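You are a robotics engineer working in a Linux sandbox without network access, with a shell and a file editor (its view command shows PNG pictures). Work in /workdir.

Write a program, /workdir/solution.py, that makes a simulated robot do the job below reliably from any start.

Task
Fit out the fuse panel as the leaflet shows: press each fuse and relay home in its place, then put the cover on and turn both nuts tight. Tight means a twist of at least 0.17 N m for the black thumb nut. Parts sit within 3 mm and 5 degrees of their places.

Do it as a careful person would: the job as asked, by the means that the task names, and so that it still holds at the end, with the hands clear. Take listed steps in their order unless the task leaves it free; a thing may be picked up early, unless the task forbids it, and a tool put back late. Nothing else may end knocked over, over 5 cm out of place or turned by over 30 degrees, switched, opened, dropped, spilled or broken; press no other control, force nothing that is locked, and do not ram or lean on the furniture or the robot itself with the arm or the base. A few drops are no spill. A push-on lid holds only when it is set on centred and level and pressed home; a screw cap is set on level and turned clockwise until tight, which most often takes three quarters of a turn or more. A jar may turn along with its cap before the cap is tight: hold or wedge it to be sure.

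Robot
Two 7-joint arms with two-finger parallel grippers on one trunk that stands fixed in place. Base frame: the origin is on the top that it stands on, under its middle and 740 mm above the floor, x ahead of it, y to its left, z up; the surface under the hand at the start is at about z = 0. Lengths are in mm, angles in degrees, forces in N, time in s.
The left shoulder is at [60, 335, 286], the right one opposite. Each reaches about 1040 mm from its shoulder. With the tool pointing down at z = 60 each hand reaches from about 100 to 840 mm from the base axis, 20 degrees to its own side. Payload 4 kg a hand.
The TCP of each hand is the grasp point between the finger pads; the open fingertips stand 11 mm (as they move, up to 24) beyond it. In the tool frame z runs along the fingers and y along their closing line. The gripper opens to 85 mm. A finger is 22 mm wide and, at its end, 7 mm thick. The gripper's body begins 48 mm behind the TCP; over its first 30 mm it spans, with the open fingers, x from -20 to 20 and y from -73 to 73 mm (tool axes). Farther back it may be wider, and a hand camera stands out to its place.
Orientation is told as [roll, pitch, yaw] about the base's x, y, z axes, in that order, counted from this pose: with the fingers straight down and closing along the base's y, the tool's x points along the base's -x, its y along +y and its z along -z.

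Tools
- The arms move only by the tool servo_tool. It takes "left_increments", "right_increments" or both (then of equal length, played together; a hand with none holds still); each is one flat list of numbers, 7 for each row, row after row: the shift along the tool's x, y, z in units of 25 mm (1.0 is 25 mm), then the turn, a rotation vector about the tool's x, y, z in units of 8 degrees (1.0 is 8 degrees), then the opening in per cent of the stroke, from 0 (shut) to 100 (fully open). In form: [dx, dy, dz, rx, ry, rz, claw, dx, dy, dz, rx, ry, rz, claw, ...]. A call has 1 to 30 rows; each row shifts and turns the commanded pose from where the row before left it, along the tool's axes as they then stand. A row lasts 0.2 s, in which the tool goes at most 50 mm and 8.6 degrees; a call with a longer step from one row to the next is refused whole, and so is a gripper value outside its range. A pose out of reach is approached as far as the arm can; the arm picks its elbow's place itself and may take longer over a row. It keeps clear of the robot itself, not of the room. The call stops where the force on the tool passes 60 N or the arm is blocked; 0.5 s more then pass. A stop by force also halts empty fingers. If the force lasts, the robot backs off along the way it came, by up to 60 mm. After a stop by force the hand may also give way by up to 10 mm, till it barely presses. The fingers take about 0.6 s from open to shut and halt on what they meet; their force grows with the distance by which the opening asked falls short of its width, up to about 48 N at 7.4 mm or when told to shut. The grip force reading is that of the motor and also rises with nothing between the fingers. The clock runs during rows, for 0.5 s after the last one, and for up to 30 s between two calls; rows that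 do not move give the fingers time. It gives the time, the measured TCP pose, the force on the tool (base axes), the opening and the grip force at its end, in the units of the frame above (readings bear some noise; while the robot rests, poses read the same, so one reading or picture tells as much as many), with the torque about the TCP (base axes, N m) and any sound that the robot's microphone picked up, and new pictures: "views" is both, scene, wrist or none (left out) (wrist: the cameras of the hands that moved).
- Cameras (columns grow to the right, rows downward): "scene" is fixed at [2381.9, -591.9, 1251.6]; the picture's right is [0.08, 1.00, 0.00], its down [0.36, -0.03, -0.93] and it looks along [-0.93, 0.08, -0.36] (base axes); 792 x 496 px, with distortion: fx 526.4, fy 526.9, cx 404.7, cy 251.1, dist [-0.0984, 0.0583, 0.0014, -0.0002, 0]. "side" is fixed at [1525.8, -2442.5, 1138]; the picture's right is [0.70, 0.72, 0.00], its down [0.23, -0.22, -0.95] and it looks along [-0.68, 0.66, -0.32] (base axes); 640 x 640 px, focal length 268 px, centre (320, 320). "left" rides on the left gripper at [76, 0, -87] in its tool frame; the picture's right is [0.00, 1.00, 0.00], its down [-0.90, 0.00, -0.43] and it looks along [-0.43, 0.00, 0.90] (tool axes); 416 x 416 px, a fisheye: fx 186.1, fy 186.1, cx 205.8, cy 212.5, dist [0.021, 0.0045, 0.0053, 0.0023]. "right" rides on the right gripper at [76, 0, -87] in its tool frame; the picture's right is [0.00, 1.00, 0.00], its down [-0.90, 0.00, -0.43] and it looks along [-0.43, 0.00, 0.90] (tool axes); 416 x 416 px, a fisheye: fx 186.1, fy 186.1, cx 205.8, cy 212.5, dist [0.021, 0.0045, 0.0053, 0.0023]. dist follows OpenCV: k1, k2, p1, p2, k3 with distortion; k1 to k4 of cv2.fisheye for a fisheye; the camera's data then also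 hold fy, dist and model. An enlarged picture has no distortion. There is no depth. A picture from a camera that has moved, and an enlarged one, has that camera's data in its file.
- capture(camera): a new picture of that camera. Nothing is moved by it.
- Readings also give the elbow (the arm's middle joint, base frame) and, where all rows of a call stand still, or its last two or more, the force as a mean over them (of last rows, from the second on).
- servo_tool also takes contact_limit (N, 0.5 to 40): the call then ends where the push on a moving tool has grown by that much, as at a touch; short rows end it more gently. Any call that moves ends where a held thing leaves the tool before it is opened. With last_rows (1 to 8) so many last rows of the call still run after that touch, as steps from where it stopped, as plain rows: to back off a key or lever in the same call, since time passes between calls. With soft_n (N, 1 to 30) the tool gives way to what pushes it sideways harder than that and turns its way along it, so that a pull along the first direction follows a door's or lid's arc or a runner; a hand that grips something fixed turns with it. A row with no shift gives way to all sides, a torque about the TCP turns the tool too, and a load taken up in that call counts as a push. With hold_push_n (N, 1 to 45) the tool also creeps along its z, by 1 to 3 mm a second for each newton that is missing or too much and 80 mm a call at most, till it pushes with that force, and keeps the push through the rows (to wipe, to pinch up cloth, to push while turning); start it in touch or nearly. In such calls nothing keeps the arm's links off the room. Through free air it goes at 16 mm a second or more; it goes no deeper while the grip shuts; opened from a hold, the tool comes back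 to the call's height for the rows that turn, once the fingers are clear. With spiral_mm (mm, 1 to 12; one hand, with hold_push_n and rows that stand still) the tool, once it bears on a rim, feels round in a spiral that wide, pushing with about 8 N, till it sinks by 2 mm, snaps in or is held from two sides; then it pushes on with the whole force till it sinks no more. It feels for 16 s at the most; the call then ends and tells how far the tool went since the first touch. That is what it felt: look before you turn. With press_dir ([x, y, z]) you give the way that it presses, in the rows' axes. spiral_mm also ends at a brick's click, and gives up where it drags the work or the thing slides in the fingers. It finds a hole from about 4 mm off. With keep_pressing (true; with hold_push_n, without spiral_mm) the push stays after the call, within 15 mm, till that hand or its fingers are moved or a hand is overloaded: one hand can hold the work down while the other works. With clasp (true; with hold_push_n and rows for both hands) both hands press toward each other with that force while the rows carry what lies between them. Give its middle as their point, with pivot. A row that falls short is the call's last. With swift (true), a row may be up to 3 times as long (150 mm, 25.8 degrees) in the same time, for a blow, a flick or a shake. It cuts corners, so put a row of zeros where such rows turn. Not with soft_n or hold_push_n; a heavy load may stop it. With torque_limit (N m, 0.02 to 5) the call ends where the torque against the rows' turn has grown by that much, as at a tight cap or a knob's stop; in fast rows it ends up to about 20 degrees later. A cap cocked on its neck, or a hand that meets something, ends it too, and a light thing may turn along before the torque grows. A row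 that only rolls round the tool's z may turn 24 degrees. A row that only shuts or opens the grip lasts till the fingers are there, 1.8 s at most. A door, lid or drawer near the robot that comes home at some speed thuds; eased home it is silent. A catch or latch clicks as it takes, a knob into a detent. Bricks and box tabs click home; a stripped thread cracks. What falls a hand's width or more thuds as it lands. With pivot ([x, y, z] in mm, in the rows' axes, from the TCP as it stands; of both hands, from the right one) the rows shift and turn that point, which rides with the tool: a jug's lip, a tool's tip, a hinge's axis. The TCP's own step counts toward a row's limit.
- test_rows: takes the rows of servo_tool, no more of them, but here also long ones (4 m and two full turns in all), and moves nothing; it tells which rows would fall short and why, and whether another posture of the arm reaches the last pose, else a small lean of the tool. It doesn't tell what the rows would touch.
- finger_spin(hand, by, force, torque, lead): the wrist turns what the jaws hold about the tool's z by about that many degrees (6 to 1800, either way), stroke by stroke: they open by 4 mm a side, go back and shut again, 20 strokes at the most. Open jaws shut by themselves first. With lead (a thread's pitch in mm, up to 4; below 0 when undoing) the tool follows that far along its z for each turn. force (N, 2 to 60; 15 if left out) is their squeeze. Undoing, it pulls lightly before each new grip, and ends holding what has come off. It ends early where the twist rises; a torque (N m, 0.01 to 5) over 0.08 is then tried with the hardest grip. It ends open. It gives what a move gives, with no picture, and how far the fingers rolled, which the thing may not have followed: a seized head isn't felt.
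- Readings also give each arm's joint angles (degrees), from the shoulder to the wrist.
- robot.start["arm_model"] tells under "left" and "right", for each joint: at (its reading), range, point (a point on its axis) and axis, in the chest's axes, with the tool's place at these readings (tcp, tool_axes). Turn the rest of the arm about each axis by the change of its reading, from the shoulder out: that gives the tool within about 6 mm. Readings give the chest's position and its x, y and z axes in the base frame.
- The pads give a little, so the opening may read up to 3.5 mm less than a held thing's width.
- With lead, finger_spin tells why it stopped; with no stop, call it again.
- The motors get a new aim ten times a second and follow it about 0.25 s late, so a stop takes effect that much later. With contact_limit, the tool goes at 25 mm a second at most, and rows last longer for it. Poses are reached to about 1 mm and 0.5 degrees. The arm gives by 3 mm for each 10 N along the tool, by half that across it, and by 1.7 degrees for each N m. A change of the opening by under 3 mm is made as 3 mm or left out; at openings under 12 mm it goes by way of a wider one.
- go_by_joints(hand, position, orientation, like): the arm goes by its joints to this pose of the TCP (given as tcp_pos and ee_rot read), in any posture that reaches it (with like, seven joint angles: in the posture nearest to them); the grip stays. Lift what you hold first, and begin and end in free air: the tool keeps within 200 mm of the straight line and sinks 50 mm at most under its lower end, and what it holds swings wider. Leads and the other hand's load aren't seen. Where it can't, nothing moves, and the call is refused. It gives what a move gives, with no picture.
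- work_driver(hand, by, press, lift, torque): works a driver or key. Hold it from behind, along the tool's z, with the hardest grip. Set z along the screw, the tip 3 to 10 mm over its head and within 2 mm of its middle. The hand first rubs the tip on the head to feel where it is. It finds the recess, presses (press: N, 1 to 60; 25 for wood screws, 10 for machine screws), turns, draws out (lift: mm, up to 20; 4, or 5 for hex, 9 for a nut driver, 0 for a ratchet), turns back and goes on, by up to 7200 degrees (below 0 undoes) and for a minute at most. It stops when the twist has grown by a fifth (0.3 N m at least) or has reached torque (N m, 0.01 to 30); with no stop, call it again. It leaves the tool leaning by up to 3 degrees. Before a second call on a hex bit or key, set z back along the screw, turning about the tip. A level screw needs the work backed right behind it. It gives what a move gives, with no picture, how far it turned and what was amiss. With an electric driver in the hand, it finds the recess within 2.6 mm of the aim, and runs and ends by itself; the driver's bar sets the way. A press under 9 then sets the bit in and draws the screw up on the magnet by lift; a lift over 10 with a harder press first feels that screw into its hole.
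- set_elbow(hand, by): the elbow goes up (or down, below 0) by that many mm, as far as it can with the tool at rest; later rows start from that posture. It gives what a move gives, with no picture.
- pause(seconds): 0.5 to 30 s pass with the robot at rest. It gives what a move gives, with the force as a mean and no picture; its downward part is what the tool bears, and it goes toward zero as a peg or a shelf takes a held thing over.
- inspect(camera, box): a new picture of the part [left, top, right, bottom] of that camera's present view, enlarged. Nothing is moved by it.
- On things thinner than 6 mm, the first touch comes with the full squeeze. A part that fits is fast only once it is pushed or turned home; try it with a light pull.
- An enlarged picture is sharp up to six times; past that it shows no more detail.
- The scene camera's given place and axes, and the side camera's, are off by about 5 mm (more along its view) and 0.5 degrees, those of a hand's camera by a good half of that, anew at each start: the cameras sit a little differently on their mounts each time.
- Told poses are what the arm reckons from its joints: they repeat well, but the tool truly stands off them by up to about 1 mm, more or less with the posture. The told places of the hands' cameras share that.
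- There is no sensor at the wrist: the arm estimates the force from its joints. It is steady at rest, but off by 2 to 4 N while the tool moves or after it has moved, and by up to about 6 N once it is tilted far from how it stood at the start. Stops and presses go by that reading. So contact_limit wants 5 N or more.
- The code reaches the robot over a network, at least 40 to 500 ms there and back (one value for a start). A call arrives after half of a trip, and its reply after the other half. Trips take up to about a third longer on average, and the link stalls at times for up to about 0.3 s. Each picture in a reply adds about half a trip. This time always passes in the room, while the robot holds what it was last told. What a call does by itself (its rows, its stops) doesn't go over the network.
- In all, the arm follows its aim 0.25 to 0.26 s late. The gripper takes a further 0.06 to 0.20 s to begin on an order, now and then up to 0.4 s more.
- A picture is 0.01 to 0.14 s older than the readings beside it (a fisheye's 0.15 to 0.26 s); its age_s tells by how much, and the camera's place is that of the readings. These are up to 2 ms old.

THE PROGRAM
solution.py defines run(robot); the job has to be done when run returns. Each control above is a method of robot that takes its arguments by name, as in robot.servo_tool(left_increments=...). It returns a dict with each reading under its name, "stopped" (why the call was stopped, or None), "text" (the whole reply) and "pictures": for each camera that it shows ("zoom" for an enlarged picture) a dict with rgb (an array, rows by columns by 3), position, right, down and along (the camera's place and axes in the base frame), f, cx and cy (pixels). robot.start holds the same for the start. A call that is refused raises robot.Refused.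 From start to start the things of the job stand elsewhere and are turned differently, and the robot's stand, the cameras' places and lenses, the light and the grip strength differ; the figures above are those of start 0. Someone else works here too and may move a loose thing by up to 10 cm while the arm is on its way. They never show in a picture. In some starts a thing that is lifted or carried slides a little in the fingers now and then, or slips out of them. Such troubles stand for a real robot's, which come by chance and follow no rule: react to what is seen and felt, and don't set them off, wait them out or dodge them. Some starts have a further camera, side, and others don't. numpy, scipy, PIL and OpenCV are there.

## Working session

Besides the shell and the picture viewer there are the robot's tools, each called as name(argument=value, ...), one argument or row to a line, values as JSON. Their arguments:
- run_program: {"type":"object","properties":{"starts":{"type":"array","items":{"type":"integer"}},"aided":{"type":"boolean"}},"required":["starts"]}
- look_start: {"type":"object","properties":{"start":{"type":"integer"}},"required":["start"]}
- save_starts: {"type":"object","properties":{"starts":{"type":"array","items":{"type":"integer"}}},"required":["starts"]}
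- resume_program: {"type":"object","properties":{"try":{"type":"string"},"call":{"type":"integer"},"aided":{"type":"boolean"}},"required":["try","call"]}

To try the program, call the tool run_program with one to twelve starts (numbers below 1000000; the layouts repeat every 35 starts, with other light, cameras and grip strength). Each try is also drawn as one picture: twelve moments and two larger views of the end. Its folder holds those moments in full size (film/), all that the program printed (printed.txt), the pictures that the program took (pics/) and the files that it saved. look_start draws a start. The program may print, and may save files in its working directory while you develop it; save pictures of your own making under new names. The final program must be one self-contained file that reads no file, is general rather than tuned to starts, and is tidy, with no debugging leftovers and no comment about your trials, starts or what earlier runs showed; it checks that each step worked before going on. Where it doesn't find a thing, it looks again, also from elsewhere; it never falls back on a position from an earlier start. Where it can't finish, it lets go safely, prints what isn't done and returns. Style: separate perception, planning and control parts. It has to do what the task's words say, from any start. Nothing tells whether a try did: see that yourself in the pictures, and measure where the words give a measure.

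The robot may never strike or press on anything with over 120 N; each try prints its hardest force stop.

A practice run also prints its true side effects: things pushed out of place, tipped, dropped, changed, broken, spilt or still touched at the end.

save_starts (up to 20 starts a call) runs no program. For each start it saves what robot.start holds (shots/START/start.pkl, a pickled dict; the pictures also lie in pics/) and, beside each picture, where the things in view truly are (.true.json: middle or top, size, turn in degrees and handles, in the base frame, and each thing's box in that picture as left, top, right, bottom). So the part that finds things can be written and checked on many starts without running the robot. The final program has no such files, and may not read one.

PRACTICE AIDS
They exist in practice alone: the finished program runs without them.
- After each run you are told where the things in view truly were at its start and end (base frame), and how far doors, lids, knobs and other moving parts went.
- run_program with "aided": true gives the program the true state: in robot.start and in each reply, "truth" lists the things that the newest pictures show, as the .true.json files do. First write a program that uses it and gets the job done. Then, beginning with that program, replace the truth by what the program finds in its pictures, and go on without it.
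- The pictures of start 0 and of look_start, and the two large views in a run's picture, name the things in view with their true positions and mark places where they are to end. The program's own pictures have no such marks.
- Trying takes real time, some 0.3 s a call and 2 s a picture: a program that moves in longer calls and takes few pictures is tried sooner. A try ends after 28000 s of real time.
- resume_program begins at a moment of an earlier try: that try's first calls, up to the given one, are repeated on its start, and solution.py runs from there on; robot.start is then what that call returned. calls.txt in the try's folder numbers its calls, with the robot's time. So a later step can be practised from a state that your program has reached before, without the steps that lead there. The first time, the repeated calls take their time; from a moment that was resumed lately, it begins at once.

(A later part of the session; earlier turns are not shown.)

```bash
cd /workdir && cat dev/src/c_see.py
```

```text
# ======================================================================================
# Perception: pictures, and poses fitted to their edges and colours
# ======================================================================================

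# Ranges of hue, saturation and brightness, after the table's grey has been scaled to (1, 1, 1).
COLOURS = {
    "red": ((-15, 8), (0.65, 1), (0.4, 9)),
    "orange": ((17, 40), (0.75, 1), (0.6, 9)),
    "brown": ((12, 24), (0.45, 0.68), (0.35, 1.4)),
    "brass": ((38, 44), (0.55, 1), (0.25, 9)),
    "yellow": ((46, 64), (0.65, 1), (0.6, 9)),
    "green": ((115, 160), (0.55, 1), (0.3, 9)),
    "blue": ((205, 235), (0.6, 1), (0.4, 9)),
    "white": ((-60, 300), (0, 0.12), (1.1, 9)),
    "black": ((-60, 300), (0, 0.2), (0, 0.6)),
    "silver": ((-60, 300), (0, 0.2), (0.5, 9)),
}
EDGE_BINS = 12
FREE = 1e3


class View:
    """One undistorted picture and the pose of the camera that took it."""

    def __init__(self, picture, T, grey):
        self.image = picture["rgb"].astype(np.float32) / np.float32(grey)
        self.T, self.f = T, picture["f"]
        self.centre = np.array([picture["cx"], picture["cy"]])
        self.size = np.array(self.image.shape[1::-1])
        self.colour_maps = {}

    def project(self, points):
        q = (points - self.T[:3, 3]) @ self.T[:3, :3]
        return q[..., :2] / np.maximum(q[..., 2:], 1) * self.f + self.centre

    def pixels(self, points):
        """Rows and columns of the points, and whether they are in the picture."""
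        at = np.rint(self.project(points)).astype(int)
        within = np.clip(at, 0, self.size - 1)
        return within[..., 1], within[..., 0], (at == within).all(-1)

    def rays(self, at):
        xy = (at - self.centre) / self.f
        return xy @ self.T[:3, :2].T + self.T[:3, 2]

    def colour(self, name):
        """How well each pixel matches a named colour, from 0 to 1."""
        if name.startswith("not "):
            return 1 - self.colour(name[4:])
        if name not in self.colour_maps:
            hsv = cv2.cvtColor(cv2.blur(self.image, (3, 3)), cv2.COLOR_RGB2HSV)
            hsv[..., 0] = (hsv[..., 0] + 60) % 360 - 60
            low, high = np.float32(COLOURS[name]).T
            excess = np.maximum(low - hsv, hsv - high) / np.float32([4, 0.28, 0.25])
            self.colour_maps[name] = np.clip(1 - excess, 0, 1).prod(-1)
        return self.colour_maps[name]

    def share(self, colour, points, size):
        """How much of a patch of the given size round each point has the colour."""
        if not len(points):
            return np.zeros(0)
        pixels = int(size * self.f / length(points.mean(0) - self.T[:3, 3])) + 1
        v, u, inside = self.pixels(points)
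        return inside * cv2.blur(self.colour(colour), (pixels, pixels))[v, u]

    @cached_property
    def edges(self):
        """Pixels and normal directions of the sharp edges; soft shadows are left out."""
        def gradient(blur):
            level = np.log(cv2.GaussianBlur(self.image, (0, 0), blur) + 0.3)
            return cv2.Sobel(level, -1, 1, 0, scale=500) + 1j * cv2.Sobel(level, -1, 0, 1, scale=500)

        fine = gradient(1.0)
        fine = np.take_along_axis(fine, np.abs(fine).argmax(-1)[..., None], -1)[..., 0]
        strength = np.abs(fine)
        floor = np.clip(4 * np.percentile(strength, 30), 28, 50)
        found = cv2.Canny(fine.real.astype(np.int16), fine.imag.astype(np.int16), floor, 2 * floor, L2gradient=True)
        sharp = strength > 1.3 * np.abs(gradient(3.0)).max(-1)
        leading = strength > 0.35 * ndimage.maximum_filter(strength, 1 + 2 * int(np.clip(self.f / 200, 1, 6)))
        rows, columns = np.nonzero((found > 0) & sharp & leading)
        return np.c_[columns, rows], np.angle(fine[rows, columns], deg=True)

    @cached_property
    def nearest_edges(self):
        """For each direction and pixel, the nearest edge pixel that runs about that way."""
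        at, normals = self.edges
        nearest = np.full((EDGE_BINS, *self.image.shape[:2], 2), -999, np.int16)
        for i in range(EDGE_BINS):
            chosen = at[np.abs((normals - i * 180 / EDGE_BINS + 90) % 180 - 90) < 19]
            if len(chosen):
                blank = np.ones(self.image.shape[:2], np.uint8)
                blank[chosen[:, 1], chosen[:, 0]] = 0
                _, labels = cv2.distanceTransformWithLabels(blank, cv2.DIST_L2, 5, labelType=cv2.DIST_LABEL_PIXEL)
                nearest[i] = chosen[labels - 1]
        return nearest

    def match(self, shape, poses):
        """Pair the shape's edge points with edges of the picture.

        Returns the points, the normals of the planes in which the camera sees the edges, the
        offsets from the points to the rays of their partners, and which points are in the picture.
        """
        rows = shape.seen_from(self.T[:3, 3], poses)[0]
        points = place(poses, rows[..., :3])
        sight = points - self.T[:3, 3]
        normals = unit(np.cross(sight, rows[..., 3:] @ np.swapaxes(poses[:, :3, :3], 1, 2)))
        direction = np.arctan2(normals @ self.T[:3, 1], normals @ self.T[:3, 0])
        v, u, inside = self.pixels(points)
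        rays = unit(self.rays(self.nearest_edges[np.rint(direction / np.pi * EDGE_BINS).astype(int) % EDGE_BINS, v, u]))
        return points, normals, rays * length(sight)[..., None] - sight, inside


def facing(views, poses):
    """Each view with the numbers of the poses that lie in it."""
    for view in views:
        chosen = np.flatnonzero(view.pixels(poses[:, :3, 3])[2])
        if len(chosen):
            yield view, chosen


def align(shape, start, views, slack, reaches, axes=np.eye(3), moved=0.0):
    """Draw poses onto the pictures' edges, from up to each reach in turn.

    slack tells how far they are likely to be off: along the three axes, then about them.
    Returns the poses, and how unlikely each has become.
    """
    frame = np.kron(np.eye(2), axes)
    stiffness = frame @ np.diag(1 / np.square(slack)) @ frame.T
    moved = np.broadcast_to(moved, (len(start), 6)) @ frame.T
    poses = nudged(start, moved)
    for reach in reaches:
        H, g = np.tile(stiffness + 0.02 * np.eye(6), (len(start), 1, 1)), -moved @ stiffness
        for view, chosen in facing(views, poses):
            points, normals, offsets, inside = view.match(shape, poses[chosen])
            J = np.concatenate([normals, np.radians(np.cross(points - poses[chosen, None, :3, 3], normals))], -1)
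            weights = inside * 60 / shape.samples / reach / (1 + dot(offsets, offsets) / reach**2) ** 2
            weighted = np.swapaxes(J * weights[..., None], 1, 2)
            H[chosen] += weighted @ J
            g[chosen] += dot(weighted, dot(offsets, normals)[:, None])
        step = np.linalg.solve(H, g[..., None])[..., 0]
        poses, moved = nudged(poses, step), moved + step
    return poses, dot(moved @ stiffness, moved)


def edge_score(shape, poses, views, tolerance):
    """The share of the shape's edges that the pictures show, for each pose."""
    hits, seen = np.zeros((2, len(poses)))
    for view, chosen in facing(views, poses):
        _, _, offsets, inside = view.match(shape, poses[chosen])
        hits[chosen] += np.sum(inside * np.exp(-dot(offsets, offsets) / tolerance**2), 1)
        seen[chosen] += inside.sum(1)
    return hits / np.maximum(seen, shape.samples)


def colour_score(shape, colour, poses, views):
    """How well the shape's faces have their colours in the pictures, for each pose."""
    names = [name or colour for name in shape.colours]
    hits, seen = np.zeros((2, len(names), len(poses)))
    for view, chosen in facing(views, poses):
        rows = shape.seen_from(view.T[:3, 3], poses[chosen])[1]
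        v, u, inside = view.pixels(place(poses[chosen], rows[..., :3]))
        for i, name in enumerate(names):
            if name != "any":
                mine = inside & (rows[..., 3] == i)
                hits[i, chosen] += np.sum(mine * view.colour(name)[v, u], 1)
                seen[i, chosen] += mine.sum(1)
    return np.sqrt(np.prod((hits + 0.5) / (seen + 0.5), 0))


def ranked(shape, colour, poses, views, tolerance, keep):
    """The best of the poses and their scores, from 0 to 1; best first."""
    scores = np.concatenate([edge_score(shape, some, views, tolerance) * colour_score(shape, colour, some, views)
                             for some in np.array_split(poses, len(poses) // 500 + 1)])
    order = np.argsort(-scores)[:keep]
    return poses[order], scores[order]


def best_fit(shape, colour, guesses, views, slack, twins=spins(1), reach=4.0, tolerance=0.6):
    """The pose that explains the pictures best, worked out from rough guesses, and its score."""
    poses, _ = ranked(shape, colour, guesses, views, reach, 24000 // shape.samples)
    poses, _ = align(shape, poses, views, slack, np.geomspace(reach, tolerance, 8))
    random = np.random.default_rng(0)
    for _ in range(2):
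        poses, _ = ranked(shape, colour, poses, views, tolerance, 4)
        steps = random.normal(size=(12, len(poses), 6)) * np.minimum(np.divide(slack, 3), [1, 1, 1, 3, 3, 3])
        poses = np.vstack([*nudged(poses, steps), *(poses[:, None] @ twins)])
        poses, _ = align(shape, poses, views, slack, np.geomspace(3, 0.7, 7) * tolerance)
    poses, scores = ranked(shape, colour, poses, views, tolerance, 1)
    return poses[0], scores[0]


def refine(shape, colour, T, views, slack, axes=np.eye(3), twins=spins(1)):
    """A pose that is known to about the slack, corrected from the pictures, and its score."""
    count = 120 + 12 * len(twins)
    trials = np.random.default_rng(0).normal(size=(count, 6)) * slack * np.linspace(0, 1.5, count)[:, None]
    poses, oddness = align(shape, np.resize(T @ twins, (count, 4, 4)), views, slack, np.geomspace(2, 0.3, 9), axes, trials)
    scores = edge_score(shape, poses, views, 0.5) * colour_score(shape, colour, poses, views)
    best = np.argmax(scores - 0.004 * oddness)
    return poses[best], scores[best]


LEVEL = [FREE, FREE, 3, 0.3, 0.3, FREE]
LOOSE = [FREE] * 6


def find_panel(view, about):
    """The panel's pose in a wide picture, and its score."""
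    guesses = grid(np.arange(-100, 101, 4), np.arange(-60, 61, 4), [-8, 0, 8])
    guesses = pose(about + guesses * (X + Y), turn(Z, guesses[:, 2]))
    return best_fit(PANEL, None, guesses, [view], [FREE, FREE, 8, 0.5, 0.5, FREE], reach=3, tolerance=1.2)


def calibrate(views, panel):
    """From pictures of the panel: the camera's true pose in its told frame, the panel's pose, and the misfit."""
    sightings = []
    for view in views:
        guesses = shifted(panel, grid(np.arange(-15, 16, 2.5), np.arange(-15, 16, 2.5), [0]))
        seen, quality = best_fit(PANEL, None, guesses, [view], [FREE, FREE, 10, 1, 1, 3], reach=2.5)
        points, normals, offsets, inside = (found[0] for found in view.match(PANEL, seen[None]))
        good = inside & (length(offsets) < 0.7) & (quality > 0.4)
        rays = unit(points + offsets - view.T[:3, 3])
        planes = unit(normals - rays * dot(normals, rays)[:, None]) @ view.T[:3, :3]
        sightings.append((view.T, place(inverse(seen), points[good]), planes[good]))

    def unpack(values):
        return nudged(np.eye(4), values[:6]), pose((*values[6:8], 0), turn(Z, values[8]))

    def misfit(values):
        mount, T = unpack(values)
        errors = [dot(planes, place(inverse(told @ mount) @ T, points)) for told, points, planes in sightings]
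        return np.concatenate([*errors, values[:6] / [4, 4, 4, 0.5, 0.5, 0.5]])

    solved = least_squares(misfit, np.r_[np.zeros(6), panel[:2, 3], heading(panel[:3, 0])])
    return (*unpack(solved.x), solved.fun.std() if len(solved.fun) > 800 else np.inf)


def floor_under(points, fixtures):
    """The height of the table, or of the fixture on it, under each point."""
    within = (np.abs(place(inverse(fixtures), points)[..., :2]) < 1).all(-1)
    return np.max(within * (fixtures[:, 2, 3] + fixtures[:, 2, 2])[:, None], axis=0)


def resting_poses(form, points, headings):
    return shifted((spins(headings)[:, None] @ form.rests).reshape(-1, 4, 4), points[:, None]).reshape(-1, 4, 4)


def spot(view, kind, points):
    """Things of a kind that seem to lie at some of the given points of the floor."""
    form = kind.form
    points = points[view.share(kind.colour, points + 1.3 * form.rests[0, :3, 3], 20) > (0.12 if form is NUT else 0.25)]
    poses = resting_poses(form, points, 1 if form is NUT else 18)
    if form.shape.pins:
        poses = poses[view.share("brass", place(poses, form.boxes[-1, :3, 3]), 10) > 0.08]
    if not len(poses):
        return []
    poses, _ = ranked(form.shape, kind.colour, poses, [view], 4, 400)
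    poses, _ = align(form.shape, poses, [view], [FREE, FREE, 1.5, 6, 6, FREE], np.geomspace(4, 1, 7))
    poses, scores = ranked(form.shape, kind.colour, poses, [view], 1, 400)
    return distinct([Thing(kind, T, score) for T, score in zip(poses, scores) if score > 0.1])


def spot_cover(view, kind, points):
    """The cover, if it seems to stand at one of the given points of the table."""
    points = points[view.share(kind.colour, points + COVER.rests[0, :3, 3], 10) > 0.3]
    if not len(points):
        return []
    guesses = resting_poses(COVER, points[::len(points) // 150 + 1], 61)[::2]
    return [Thing(kind, *best_fit(COVER.shape, kind.colour, guesses, [view], LEVEL, reach=10, tolerance=1.5))]


def distinct(things):
    """Of things that lie on each other, only the best scoring; best first."""
    kept = []
    for thing in sorted(things, key=lambda thing: -thing.score):
        if all(length((thing.T - other.T)[:2, 3]) > 20 for other in kept):
            kept.append(thing)
    return kept


def locate(thing, views):
    """The thing as close pictures from several sides show it: lying level, or else in any attitude."""
    form, colour = thing.kind.form, thing.kind.colour
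    foot = thing.T[:3, 3] - min(thing.T[2, 3], form.rests[0, 2, 3]) * Z
    around = foot + grid([-8, 0, 8], [-8, 0, 8], [0])
    if form is COVER:
        return Thing(thing.kind, *best_fit(form.shape, colour, resting_poses(form, around, 90), views, LEVEL, reach=8,
                                           tolerance=1))
    level, level_score = best_fit(form.shape, colour, resting_poses(form, around, 18), views, LEVEL)
    cloud = foot + grid(np.arange(-21, 22, 3), np.arange(-21, 22, 3), np.arange(3, 34, 3))
    likely = np.min([view.share(colour, cloud, 20) for view in views], 0) - length(cloud - thing.T[:3, 3]) / 150
    tumbled = pose(np.resize(cloud[np.argsort(-likely)[:30]], (3000, 3)), Rotation.random(3000, 0).as_matrix())
    leans = np.random.default_rng(0).normal(size=(500, 2, 6)) * [3, 3, 4, 20, 20, 20]
    guesses = np.vstack([*nudged(np.array([level, thing.T]), leans), tumbled])
    loose, loose_score = best_fit(form.shape, colour, guesses, views, LOOSE, form.twins)
    if level_score > loose_score - 0.04:
        return Thing(thing.kind, level, level_score)
    return Thing(thing.kind, loose, loose_score)


def find_leaflet(views, panel):
    """The frame at the near end of the leaflet's foot, which is the first long line left of the panel."""
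    rays = [(view.T[:3, 3], view.rays(view.edges[0])) for view in views]
    points = np.vstack([eye - sight * eye[2] / sight[:, 2:] for eye, sight in rays])
    points = points[(points[:, 1] > panel[1, 3] + 125) & (length(points - (500, 200, 0)) < 400)]
    lines = []
    for R in turn(Z, np.arange(-30, 30, 0.5)):
        along, across = np.floor((points @ R)[:, :2] / (4, 3)).T
        row, cell = np.divmod(np.unique(1000 * across + along + 100), 1000)
        ends = np.flatnonzero(np.abs(np.diff(cell, append=1e9)) + 9 * np.diff(row, append=1e9) > 3)
        for first, last in zip(np.r_[0, ends + 1], ends):
            if last - first > 50:
                lines.append((last - first, pose(R @ (4 * (cell[first] - 100), 3 * row[first], 0), R)))
    middles = np.array([place(T, 2 * count * X)[1] for count, T in lines])
    nearest = [line for line, middle in zip(lines, middles) if middle < middles.min() + 25]
    return max(nearest, key=lambda line: line[0], default=(0, None))[1]
```

```bash
cd /workdir && cat dev/src/d_plan.py dev/src/e_arm.py
```

```text
# ======================================================================================
# Planning: reach, clearance, viewpoints and grasps
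# ======================================================================================

FULL_OPENING = 85.0
CAMERA = np.array([76.0, 0.0, -87.0])
WRIST = np.array([0.0, 0.0, -310.0])
PALM = np.array([box(22, 76, (-115, -62)), box(46, 50, (-350, -65)), box((-66, 0), 28, (-185, -100)),
                 box((0, 110), 25, (-150, -80))])
FINGER = np.array([box(11, (0, 7), (-38, 0)), box(7.5, (0, 11), (-22, -6)), box(8, (0, 13.5), (-42, -22)),
                   box(20, (0, 36), (-62, -41)), box(20, (0, 45), (-85, -62))])


def fingertip(opening):
    """How far the fingertips stand beyond the TCP; they swing on links."""
    return np.sqrt(57.15**2 - (np.asarray(opening) / 2 - 5.4) ** 2) - 32.85


def hand_boxes(T, opening):
    """The hand as a row of boxes, for each of a stack of tool poses."""
    opening = np.broadcast_to(opening, len(T))
    finger = pose(np.outer(opening / 2, Y) + np.outer(fingertip(opening), Z))[:, None] @ FINGER
    return np.concatenate([T[:, None] @ PALM, T[:, None] @ finger, T[:, None] @ spins(2)[1] @ finger], 1)


class Chain:
    """The joints of one arm."""

    def __init__(self, model, chest):
        self.rest = np.array(model["at"], float)
        self.low, self.high = np.array(model["range"], float).T
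        self.points = place(chest, model["point"])
        self.axes = unit(np.array(model["axis"], float) @ chest[:3, :3].T)
        self.tool = chest @ pose(model["tcp"], rotation(rotvec(np.transpose(model["tool_axes"]))))
        self.shoulder = self.points[1]

    def forward(self, joints):
        """The tool's pose, and a point and the direction of each joint's axis."""
        R, p, points, axes = np.eye(3), np.zeros(3), [], []
        for point, axis, own in zip(self.points, self.axes, turn(self.axes, joints - self.rest)):
            points.append(R @ point + p)
            axes.append(R @ axis)
            R = R @ own
            p = points[-1] - R @ point
        return pose(p, R) @ self.tool, np.array(points), np.array(axes)

    def follow(self, joints, path):
        """The joint angles along a path, moving the joints as little as possible."""
        track = []
        for goal in path:
            for _ in range(2):
                T, points, axes = self.forward(joints)
                J = np.vstack([np.radians(np.cross(axes, T[:3, 3] - points)).T, 5 * axes.T])
                error = difference(goal, T) * [1, 1, 1, 5, 5, 5]
                joints = joints + J.T @ np.linalg.solve(J @ J.T + 0.05 * np.eye(6), error)
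            track.append(joints)
        return np.array(track)

    def stretch(self, T):
        return length(place(T, WRIST) - self.shoulder)

    def reaches(self, T):
        return (self.stretch(T) > 265) & (self.stretch(T) < 724)

    def route(self, start, joints, goal):
        """Poses along a straight way, rolling the way round that suits the wrist, and the joints at them."""
        lean = rotvec(swing(start[:3, 2], goal[:3, 2]))
        roll = rotvec((rotation(lean) @ start[:3, :3]).T @ goal[:3, :3])[2]
        shift = (goal - start)[:3, 3]
        ways = []
        for roll in (roll, roll - 360 * np.sign(roll)):
            count = int(max(length(shift) / 45, np.hypot(roll, length(lean)) / 8.3)) + 1
            share = np.arange(1, count + 1) / count
            path = pose(start[:3, 3] + np.outer(share, shift), turn(lean, share) @ start[:3, :3] @ turn(Z, share * roll))
            ways.append((path, self.follow(joints, path)))
            if abs(ways[-1][1][-1, 6]) < self.high[6] - 3 or count < 4:
                break
        return min(ways, key=lambda way: abs(way[1][-1, 6]))

    def links(self, joints):
        """Boxes round the upper arm and the forearm."""
        points = self.forward(joints)[1]
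        return np.array([pose(a, swing(Z, b - a)) @ box(55, 55, (-30, length(b - a) + 30))
                         for a, b in (points[[1, 3]], points[[3, 5]])])


@dataclass
class Scene:
    """What is known of the table."""
    panel: np.ndarray = None
    leaflet: np.ndarray = None
    sighted: list = field(default_factory=list)  # loose things, false sightings among them; best first
    seated: list = field(default_factory=list)

    def wanted(self, kind):
        return len(kind.seats) - sum(thing.kind is kind for thing in self.seated)

    def loose(self, kind):
        return [thing for thing in self.sighted if thing.kind is kind][:self.wanted(kind)]

    def replace(self, old, new=None):
        self.sighted = distinct([thing for thing in (*self.sighted, new) if thing not in (old, None)])

    def fixed(self):
        """Boxes round all that stays where it is; the table comes first."""
        boxes = [TABLE[None], TRUNK, *(thing.boxes for thing in self.seated)]
        if self.panel is not None:
            boxes.append(self.panel @ FIXTURES)
        if self.leaflet is not None:
            boxes.append(self.leaflet @ EASEL)
        return np.vstack(boxes)

    def obstacles(self, without=None):
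        return np.vstack([self.fixed(), *(thing.boxes for kind in LEAFLET for thing in self.loose(kind)
                                          if thing is not without)])

    def floor(self):
        """Points of the table, and of the low fixtures on it, where a loose thing may lie."""
        points = grid(np.arange(0, 1100, 6), np.arange(-440, 400, 6), [0])
        points[:, 2] = floor_under(points, np.vstack([self.panel @ FIXTURES, TRUNK]))
        if self.leaflet is not None:
            x, y, _ = place(inverse(self.leaflet), points).T
            points = points[(y < -10) | (x < -10 - y / 2) | (x > 430 + y / 2)]
        return points[points[:, 2] < 10]


def find_way(chain, start, joints, goal, opening, load, obstacles):
    """Poses between which the tool can go straight to reach the goal, or None. load: boxes that ride with it."""
    def raised(T, z):
        return [at_height(T, z)] * int(T[2, 3] < z - 5)

    hub = pose((420, 0.3 * chain.shoulder[1], 300), tool_axes(90 * np.sign(chain.shoulder[1])))
    ways = [raised(start, z) + raised(goal, z) for z in (0, 100, 160, 240, 345)]
    for way in ways + [raised(start, z) + [hub] + raised(goal, z) for z in (0, 160)]:
        path, track = np.array([start]), np.array([joints])
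        for T in [*way, goal]:
            poses, angles = chain.route(path[-1], track[-1], T)
            path, track = np.vstack([path, poses]), np.vstack([track, angles])
        path, track = path[1:], track[1:]
        if chain.stretch(path).max() > 730 or (track > chain.high + 3).any() or (track < chain.low - 3).any():
            continue
        bodies = np.concatenate([hand_boxes(path, opening), path[:, None] @ load, [*map(chain.links, track)]], 1)
        if abs(track[-1, 6]) < chain.high[6] - 2 and clearance(bodies, obstacles, 8).min() >= 8:
            return [*way, goal]
    return None


def vantages(chain, now, target, offset, obstacles):
    """Tool poses that give the camera a free view of the target from about target + offset; best first."""
    outward = unit((target - chain.shoulder) * (X + Y))
    yaw_now = heading(swing(now[:3, 2], -Z) @ -now[:3, 0])
    back, aside, lean, yaw = grid(np.arange(-40, 480, 40), [0, 50, 100], [0, 20, 40, 60], [yaw_now, 0, 90, 180, 270]).T
    R = turn(np.cross(outward, Z), lean) @ turn(Z, yaw) @ DOWN
    eyes = target + offset - np.outer(back, outward) - np.outer(aside, Y)
    T = pose(eyes - R @ CAMERA, R)
    x, y, z = np.einsum("ni,nij->jn", target - eyes, R)
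    usable = (np.abs(x) < 0.47 * z) & (np.abs(y) < 0.8 * z) & chain.reaches(T)
    cost = np.abs(back) + aside + 0.6 * lean + 0.15 * np.abs((yaw - yaw_now + 180) % 360 - 180) + 30 * (x < -0.3 * z)
    T = T[usable][np.argsort(cost[usable])]
    return T[clearance(hand_boxes(T, FULL_OPENING), obstacles, 15) >= 15]


@dataclass(eq=False)
class Hold:
    """A thing between the jaws: its kind, its pose in the tool's frame, and the opening that it leaves."""
    kind: Kind
    T: np.ndarray
    width: float

    @property
    def upright(self):
        """Whether it can go into its seat as it is held."""
        return self.T[..., 2, 2] > (0.95 if self.kind.form in SOCKETS else 0.99)

    @property
    def passable(self):
        """Whether its head is free for the other hand."""
        return (np.abs(self.T[..., 0, 2]) > 0.82) & (self.kind.form in SOCKETS)


def grasps(thing, chains, obstacles, detour):
    """Ways to pick the thing up, best first: the arm's number, the tool's pose, the opening and the hold.

    detour(number, hold) is the cost of getting from such a hold to the thing's seat.
    """
    flip, lean, skew = grid([-1, 1], np.arange(-60, 61, 15), range(7)).T
    skew = np.array([0 * Z, 15 * Z, -15 * Z, 30 * Z, -30 * Z, 12 * X, -12 * X])[skew.astype(int)]
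    offsets = grid(np.arange(-9, 10, 3), [-1.5, 0, 1.5], [-9, -6, -4, -2, 0, 1, 2, 2.7, 3.4, 4.8, 6.5, 9], [7, 3.5, 2])
    tips, margin = offsets[:, :3], offsets[:, 3]
    corners = place(thing.boxes, cuboid(1, 1, 1)).reshape(-1, 3)
    attitudes, costs = [], []
    for pinch in thing.kind.form.pinches:
        frame = thing.T @ pinch.frame
        middle, across = frame[:3, 3], frame[:3, 1]
        if abs(across[2]) > 0.75:
            continue
        z = turn(across, lean) @ unit(across[2] * across - Z)
        y = np.outer(flip, across)
        for square, twist in zip(np.stack([np.cross(y, z), y, z], -1), skew):
            R = square @ rotation(twist)
            u, _, w = (pinch.contacts @ frame[:3, :3].T @ square).T
            covered = np.mean(np.clip((tips[:, 2:] - w) / 3, 0, 1) * np.clip((12 - np.abs(u - tips[:, :1])) / 3, 0, 1), 1)
            span = max(pinch.width, 2 * np.abs((corners - middle) @ R[:, 1]).max() * twist.any())
            hold = Hold(thing.kind, inverse(pose(middle, square)) @ thing.T, pinch.width)
            cost = (np.where(covered > pinch.share, 10 * (1 - covered), np.inf) + np.abs(tips) @ [0.2, 0.3, 0.1]
                    + (angle_between(R[:, 2], -Z) / 20) ** 2 + length(twist) / 5 + (7 - margin) / 7)
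            for number, chain in enumerate(chains):
                if chain.reaches(pose(middle - 15 * R[:, 2], R)):
                    attitudes.append((number, pose(middle, R), span, hold))
                    costs.append(np.where(span + 2 * margin <= FULL_OPENING, cost + detour(number, hold), np.inf))
    if not attitudes:
        return
    numbers, frames, spans, holds = zip(*attitudes)
    frames, spans, widths = np.array(frames), np.array(spans), np.array([hold.width for hold in holds])
    costs = np.ravel(costs)
    order = np.argsort(costs)[:min(np.isfinite(costs).sum(), 60000)]
    near = obstacles[clearance(obstacles[:, None], pose(thing.T[:3, 3])[None], 350) < 350]
    waiting, given = [], set()
    for first in range(0, len(order), 600):
        batch = order[first:first + 600]
        i, j = np.divmod(batch, len(offsets))
        T = frames[i] @ pose(tips[j] - np.outer(fingertip(widths[i]), Z))
        opening = spans[i] + 2 * margin[j]
        free = np.flatnonzero(clearance(hand_boxes(T, widths[i]), near, 0.7) >= 0.7)
        room = clearance(hand_boxes(shifted(T[free], 2 * Z), opening[free]), np.vstack([near, thing.boxes]), 3)
        waiting += [(costs[batch[k]] + 1.5 * (3 - gap) ** 2, i[k], j[k], T[k], opening[k])
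                    for k, gap in zip(free, room) if gap > 0.2]
        waiting.sort(key=lambda option: option[0], reverse=True)
        while waiting and (waiting[-1][0] <= costs[batch[-1]] or batch[-1] == order[-1]):
            _, i, j, T, opening = waiting.pop()
            if i not in given:
                given.add(i)
                held = shifted(holds[i].T, fingertip(widths[i]) * Z - tips[j] * (X + Z))
                yield numbers[i], T, opening, Hold(thing.kind, held, widths[i])


def set_downs(hold, now, chain, chains, obstacles):
    """Tool poses that lay the held thing on a free spot of the table; best first."""
    form = hold.kind.form
    if form in (NUT, COVER):
        downs = np.array([Z, -Z])
    else:
        downs = spins(36 if form is FLASHER else 4)[:, :3, 0]
    down = downs[np.argmax(downs @ hold.T[2, :3])]
    lying = spins(12) @ pose(R=turn(X, 180) @ swing(down + 1e-6, Z))
    height = -place(lying[0] @ form.boxes, cuboid(1, 1, 1))[..., 2].min()
    spots = grid(np.arange(240, 760, 40), np.arange(-320, 160, 20), [height])
    poses = shifted(lying, spots[:, None]).reshape(-1, 4, 4)
    tools = poses @ inverse(hold.T)
    above = pose(poses[:, :3, 3] + 80 * Z, DOWN)
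    cost = (length(tools[:, :3, 3] - now[:3, 3]) + angle_between(tools[:, :3, 0], now[:3, 0]) / 2
            + sum(10 * np.maximum(other.stretch(above) - 640, 0) for other in chains))
    usable = chain.reaches(tools) & (clearance(poses[:, None] @ form.boxes, obstacles[1:], 28) >= 28)
    tools = tools[usable][np.argsort(cost[usable])][:400]
    return tools[clearance(hand_boxes(tools, min(hold.width + 12, FULL_OPENING)), obstacles[1:], 8) >= 8]


def handovers(hold, side, stations):
    """Ways to pass a part on: the giver's pose, the taker's pose and the taker's hold. side: the giver's, in y."""
    form = hold.kind.form
    across = unit(np.cross(Z, hold.T[1, :3]))
    pinch = max(form.pinches, key=lambda pinch: abs(pinch.frame[:3, 1] @ across))
    if form is not FLASHER:
        across = pinch.frame[:3, 1]
    aims = [unit(side * Y - Z), unit(-side * Y - Z)]
    R = Rotation.align_vectors(aims, [hold.T[:3, 2], Z])[0].as_matrix()
    for station in stations:
        giver = pose(station - R @ hold.T[:3, 3], R)
        for y in (across, -across):
            grip = pose((form.hold - fingertip(pinch.width)) * Z, np.c_[np.cross(y, Z), y, Z])
            yield giver, giver @ hold.T @ grip, Hold(hold.kind, inverse(grip), pinch.width)


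def seatings(hold, seat, obstacles):
    """The headings of a seat at which the fingers have room to let go; most room first."""
    seats = seat @ spins(hold.kind.form.ways)
    room = clearance(hand_boxes(shifted(seats @ inverse(hold.T), 4 * Z), hold.width + 4), obstacles, 4)
    room -= np.abs((seats @ inverse(hold.T))[:, 0, 1]) * (hold.kind.form is NUT)
    return seats[np.argsort(-room)[:np.sum(room > 0.5)]]


# ======================================================================================
# Control: one arm with its camera
# ======================================================================================

STIFFNESS = 2.0  # about so many N for each mm that the tool is held back


class Setback(Exception):
    """A step did not go as planned."""


class Arm:
    def __init__(self, robot, side):
        start = robot.start
        self.robot, self.side = robot, side
        self.sign = 1 if side == "left" else -1
        self.chain = Chain(start["arm_model"][side], pose(start["chest position"], np.transpose(start["chest axes"])))
        self.lens = start["pictures"][side]
        self.mount = np.eye(4)  # the camera's true pose in its told frame
        self.base = np.eye(4)  # takes this arm's told poses to those that both arms agree on
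        self.grey = None  # the table's colour in this camera
        self.opening = FULL_OPENING
        self.hold = None
        self.note(start)
        self.aim = self.T  # the commanded pose, from which rows count

    def note(self, reply):
        R = Rotation.from_euler("xyz", reply[f"{self.side}_ee_rot"], degrees=True).as_matrix() @ DOWN
        self.T = self.base @ pose(reply[f"{self.side}_tcp_pos"], R)
        self.joints = np.array(reply[f"{self.side}_joint angles"], float)
        self.force = np.array(reply[f"{self.side}_force"], float)
        self.torque = np.array(reply[f"{self.side}_wrist_torque"], float)
        self.width = reply[f"{self.side}_grip_width"]
        self.stopped, self.text = reply["stopped"], reply["text"]

    @property
    def boxes(self):
        return np.vstack([hand_boxes(self.T[None], self.width)[0], self.chain.links(self.joints)])

    def play(self, path, **options):
        """Take the tool through the poses, one row each. Returns why it was stopped, if it was."""
        for first in range(0, len(path), 30):
            poses = np.array([self.aim, *path[first:first + 30]])
            steps = inverse(poses[:-1]) @ poses[1:]
            rows = np.c_[steps[:, :3, 3] / 25, rotvec(steps[:, :3, :3]) / 8,
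                         np.full(len(steps), 100 * self.opening / FULL_OPENING)]
            self.note(self.robot.servo_tool(**{f"{self.side}_increments": rows.ravel().round(5).tolist()}, **options))
            self.aim = self.T if self.stopped else poses[-1]
            if self.hold and self.width < self.hold.width - 5:
                raise Setback(f"the {self.hold.kind.name} slipped from the {self.side} hand")
            if self.stopped:
                break
        return self.stopped

    def move(self, *goals, rest=0):
        """Go straight from pose to pose through free air, and stand still at the last for some rows."""
        for goals in (goals, goals[-1:]):
            path, track = [self.aim], [self.joints]
            for goal in goals:
                poses, track = self.chain.route(path[-1], track[-1], goal)
                path += list(poses)
            if self.play(path[1:] + [goal] * rest):
                raise Setback(f"the {self.side} arm was {self.stopped}")
            distance, angle = apart(self.T, goal)
            if distance < 3 and angle < 1.5:
                self.aim = nudged(self.aim, 0.2 * difference(self.T, self.aim))
                return
            self.aim = self.T
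        raise Setback(f"the {self.side} arm fell short by {distance:.0f} mm and {angle:.0f} degrees")

    def settle(self, goal, point, tolerance=0.45):
        """Bring a point of the tool over its place at the goal; the joints move in steps, so it may take some goes."""
        self.move(goal)
        random = np.random.default_rng(0)
        for attempt in range(6):
            error = (place(goal, point) - place(self.T, point)) * (X + Y)
            if length(error) < tolerance * (1 + attempt / 6):
                break
            self.play([shifted(self.aim, 0.6 * error + random.uniform(-0.3, 0.3) * Z)])

    def feel(self, shift, force, step=2.0):
        """Shift the tool until it is pushed back with the force. Returns whether it was."""
        count = int(length(shift) / step) + 1
        return bool(self.play(shifted(self.aim, np.outer(np.arange(1, count + 1) / count, shift)), contact_limit=force))

    def feel_round(self, width, force):
        """Feel for a hole in a spiral, bearing down, and press into it."""
        self.play([self.aim] * 3, hold_push_n=force, spiral_mm=width, press_dir=(-self.T[2, :3]).tolist())
        self.aim = shifted(self.T, -Z * max(self.force[2], 0) / STIFFNESS)

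    def open(self, opening):
        self.hold, self.opening = None, min(float(opening), FULL_OPENING)
        self.play([self.aim])

    def shut(self, hold):
        """Shut the jaws on a thing and check that it is between them."""
        self.open(0)
        if abs(self.width - hold.width + 0.5) > 3:
            raise Setback(f"the {self.side} jaws shut to {self.width:.1f} mm on the {hold.kind.name}")
        self.hold = hold

    def look(self, target, radius):
        """An enlarged picture of what lies within the radius of the target."""
        def camera_pose(picture):
            axes = np.transpose([picture["right"], picture["down"], picture["along"]])
            return self.base @ pose(picture["position"], rotation(rotvec(axes)))

        lens = self.lens
        x, y, z = place(inverse(self.T @ pose(CAMERA, turn(Y, -25.5) @ turn(Z, 90)) @ self.mount), target)
        rim = (np.array([x, y]) + radius * spins(4)[:, :2, 0]) / z
        matrix = np.array([[lens["f"], 0, lens["cx"]], [0, lens["fy"], lens["cy"]], [0, 0, 1]])
        pixels = cv2.fisheye.distortPoints(rim[None], matrix, np.array(lens["dist"], float))[0]
        pixels = np.clip(pixels, 0, lens["rgb"].shape[1::-1])
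        reply = self.robot.inspect(camera=self.side, box=[round(v) for v in (*pixels.min(0), *pixels.max(0))])
        picture = reply["pictures"]["zoom"]
        if self.grey is None:
            self.grey = np.percentile(picture["rgb"], 60, axis=(0, 1))
        return View(picture, camera_pose(picture) @ self.mount, self.grey)
```

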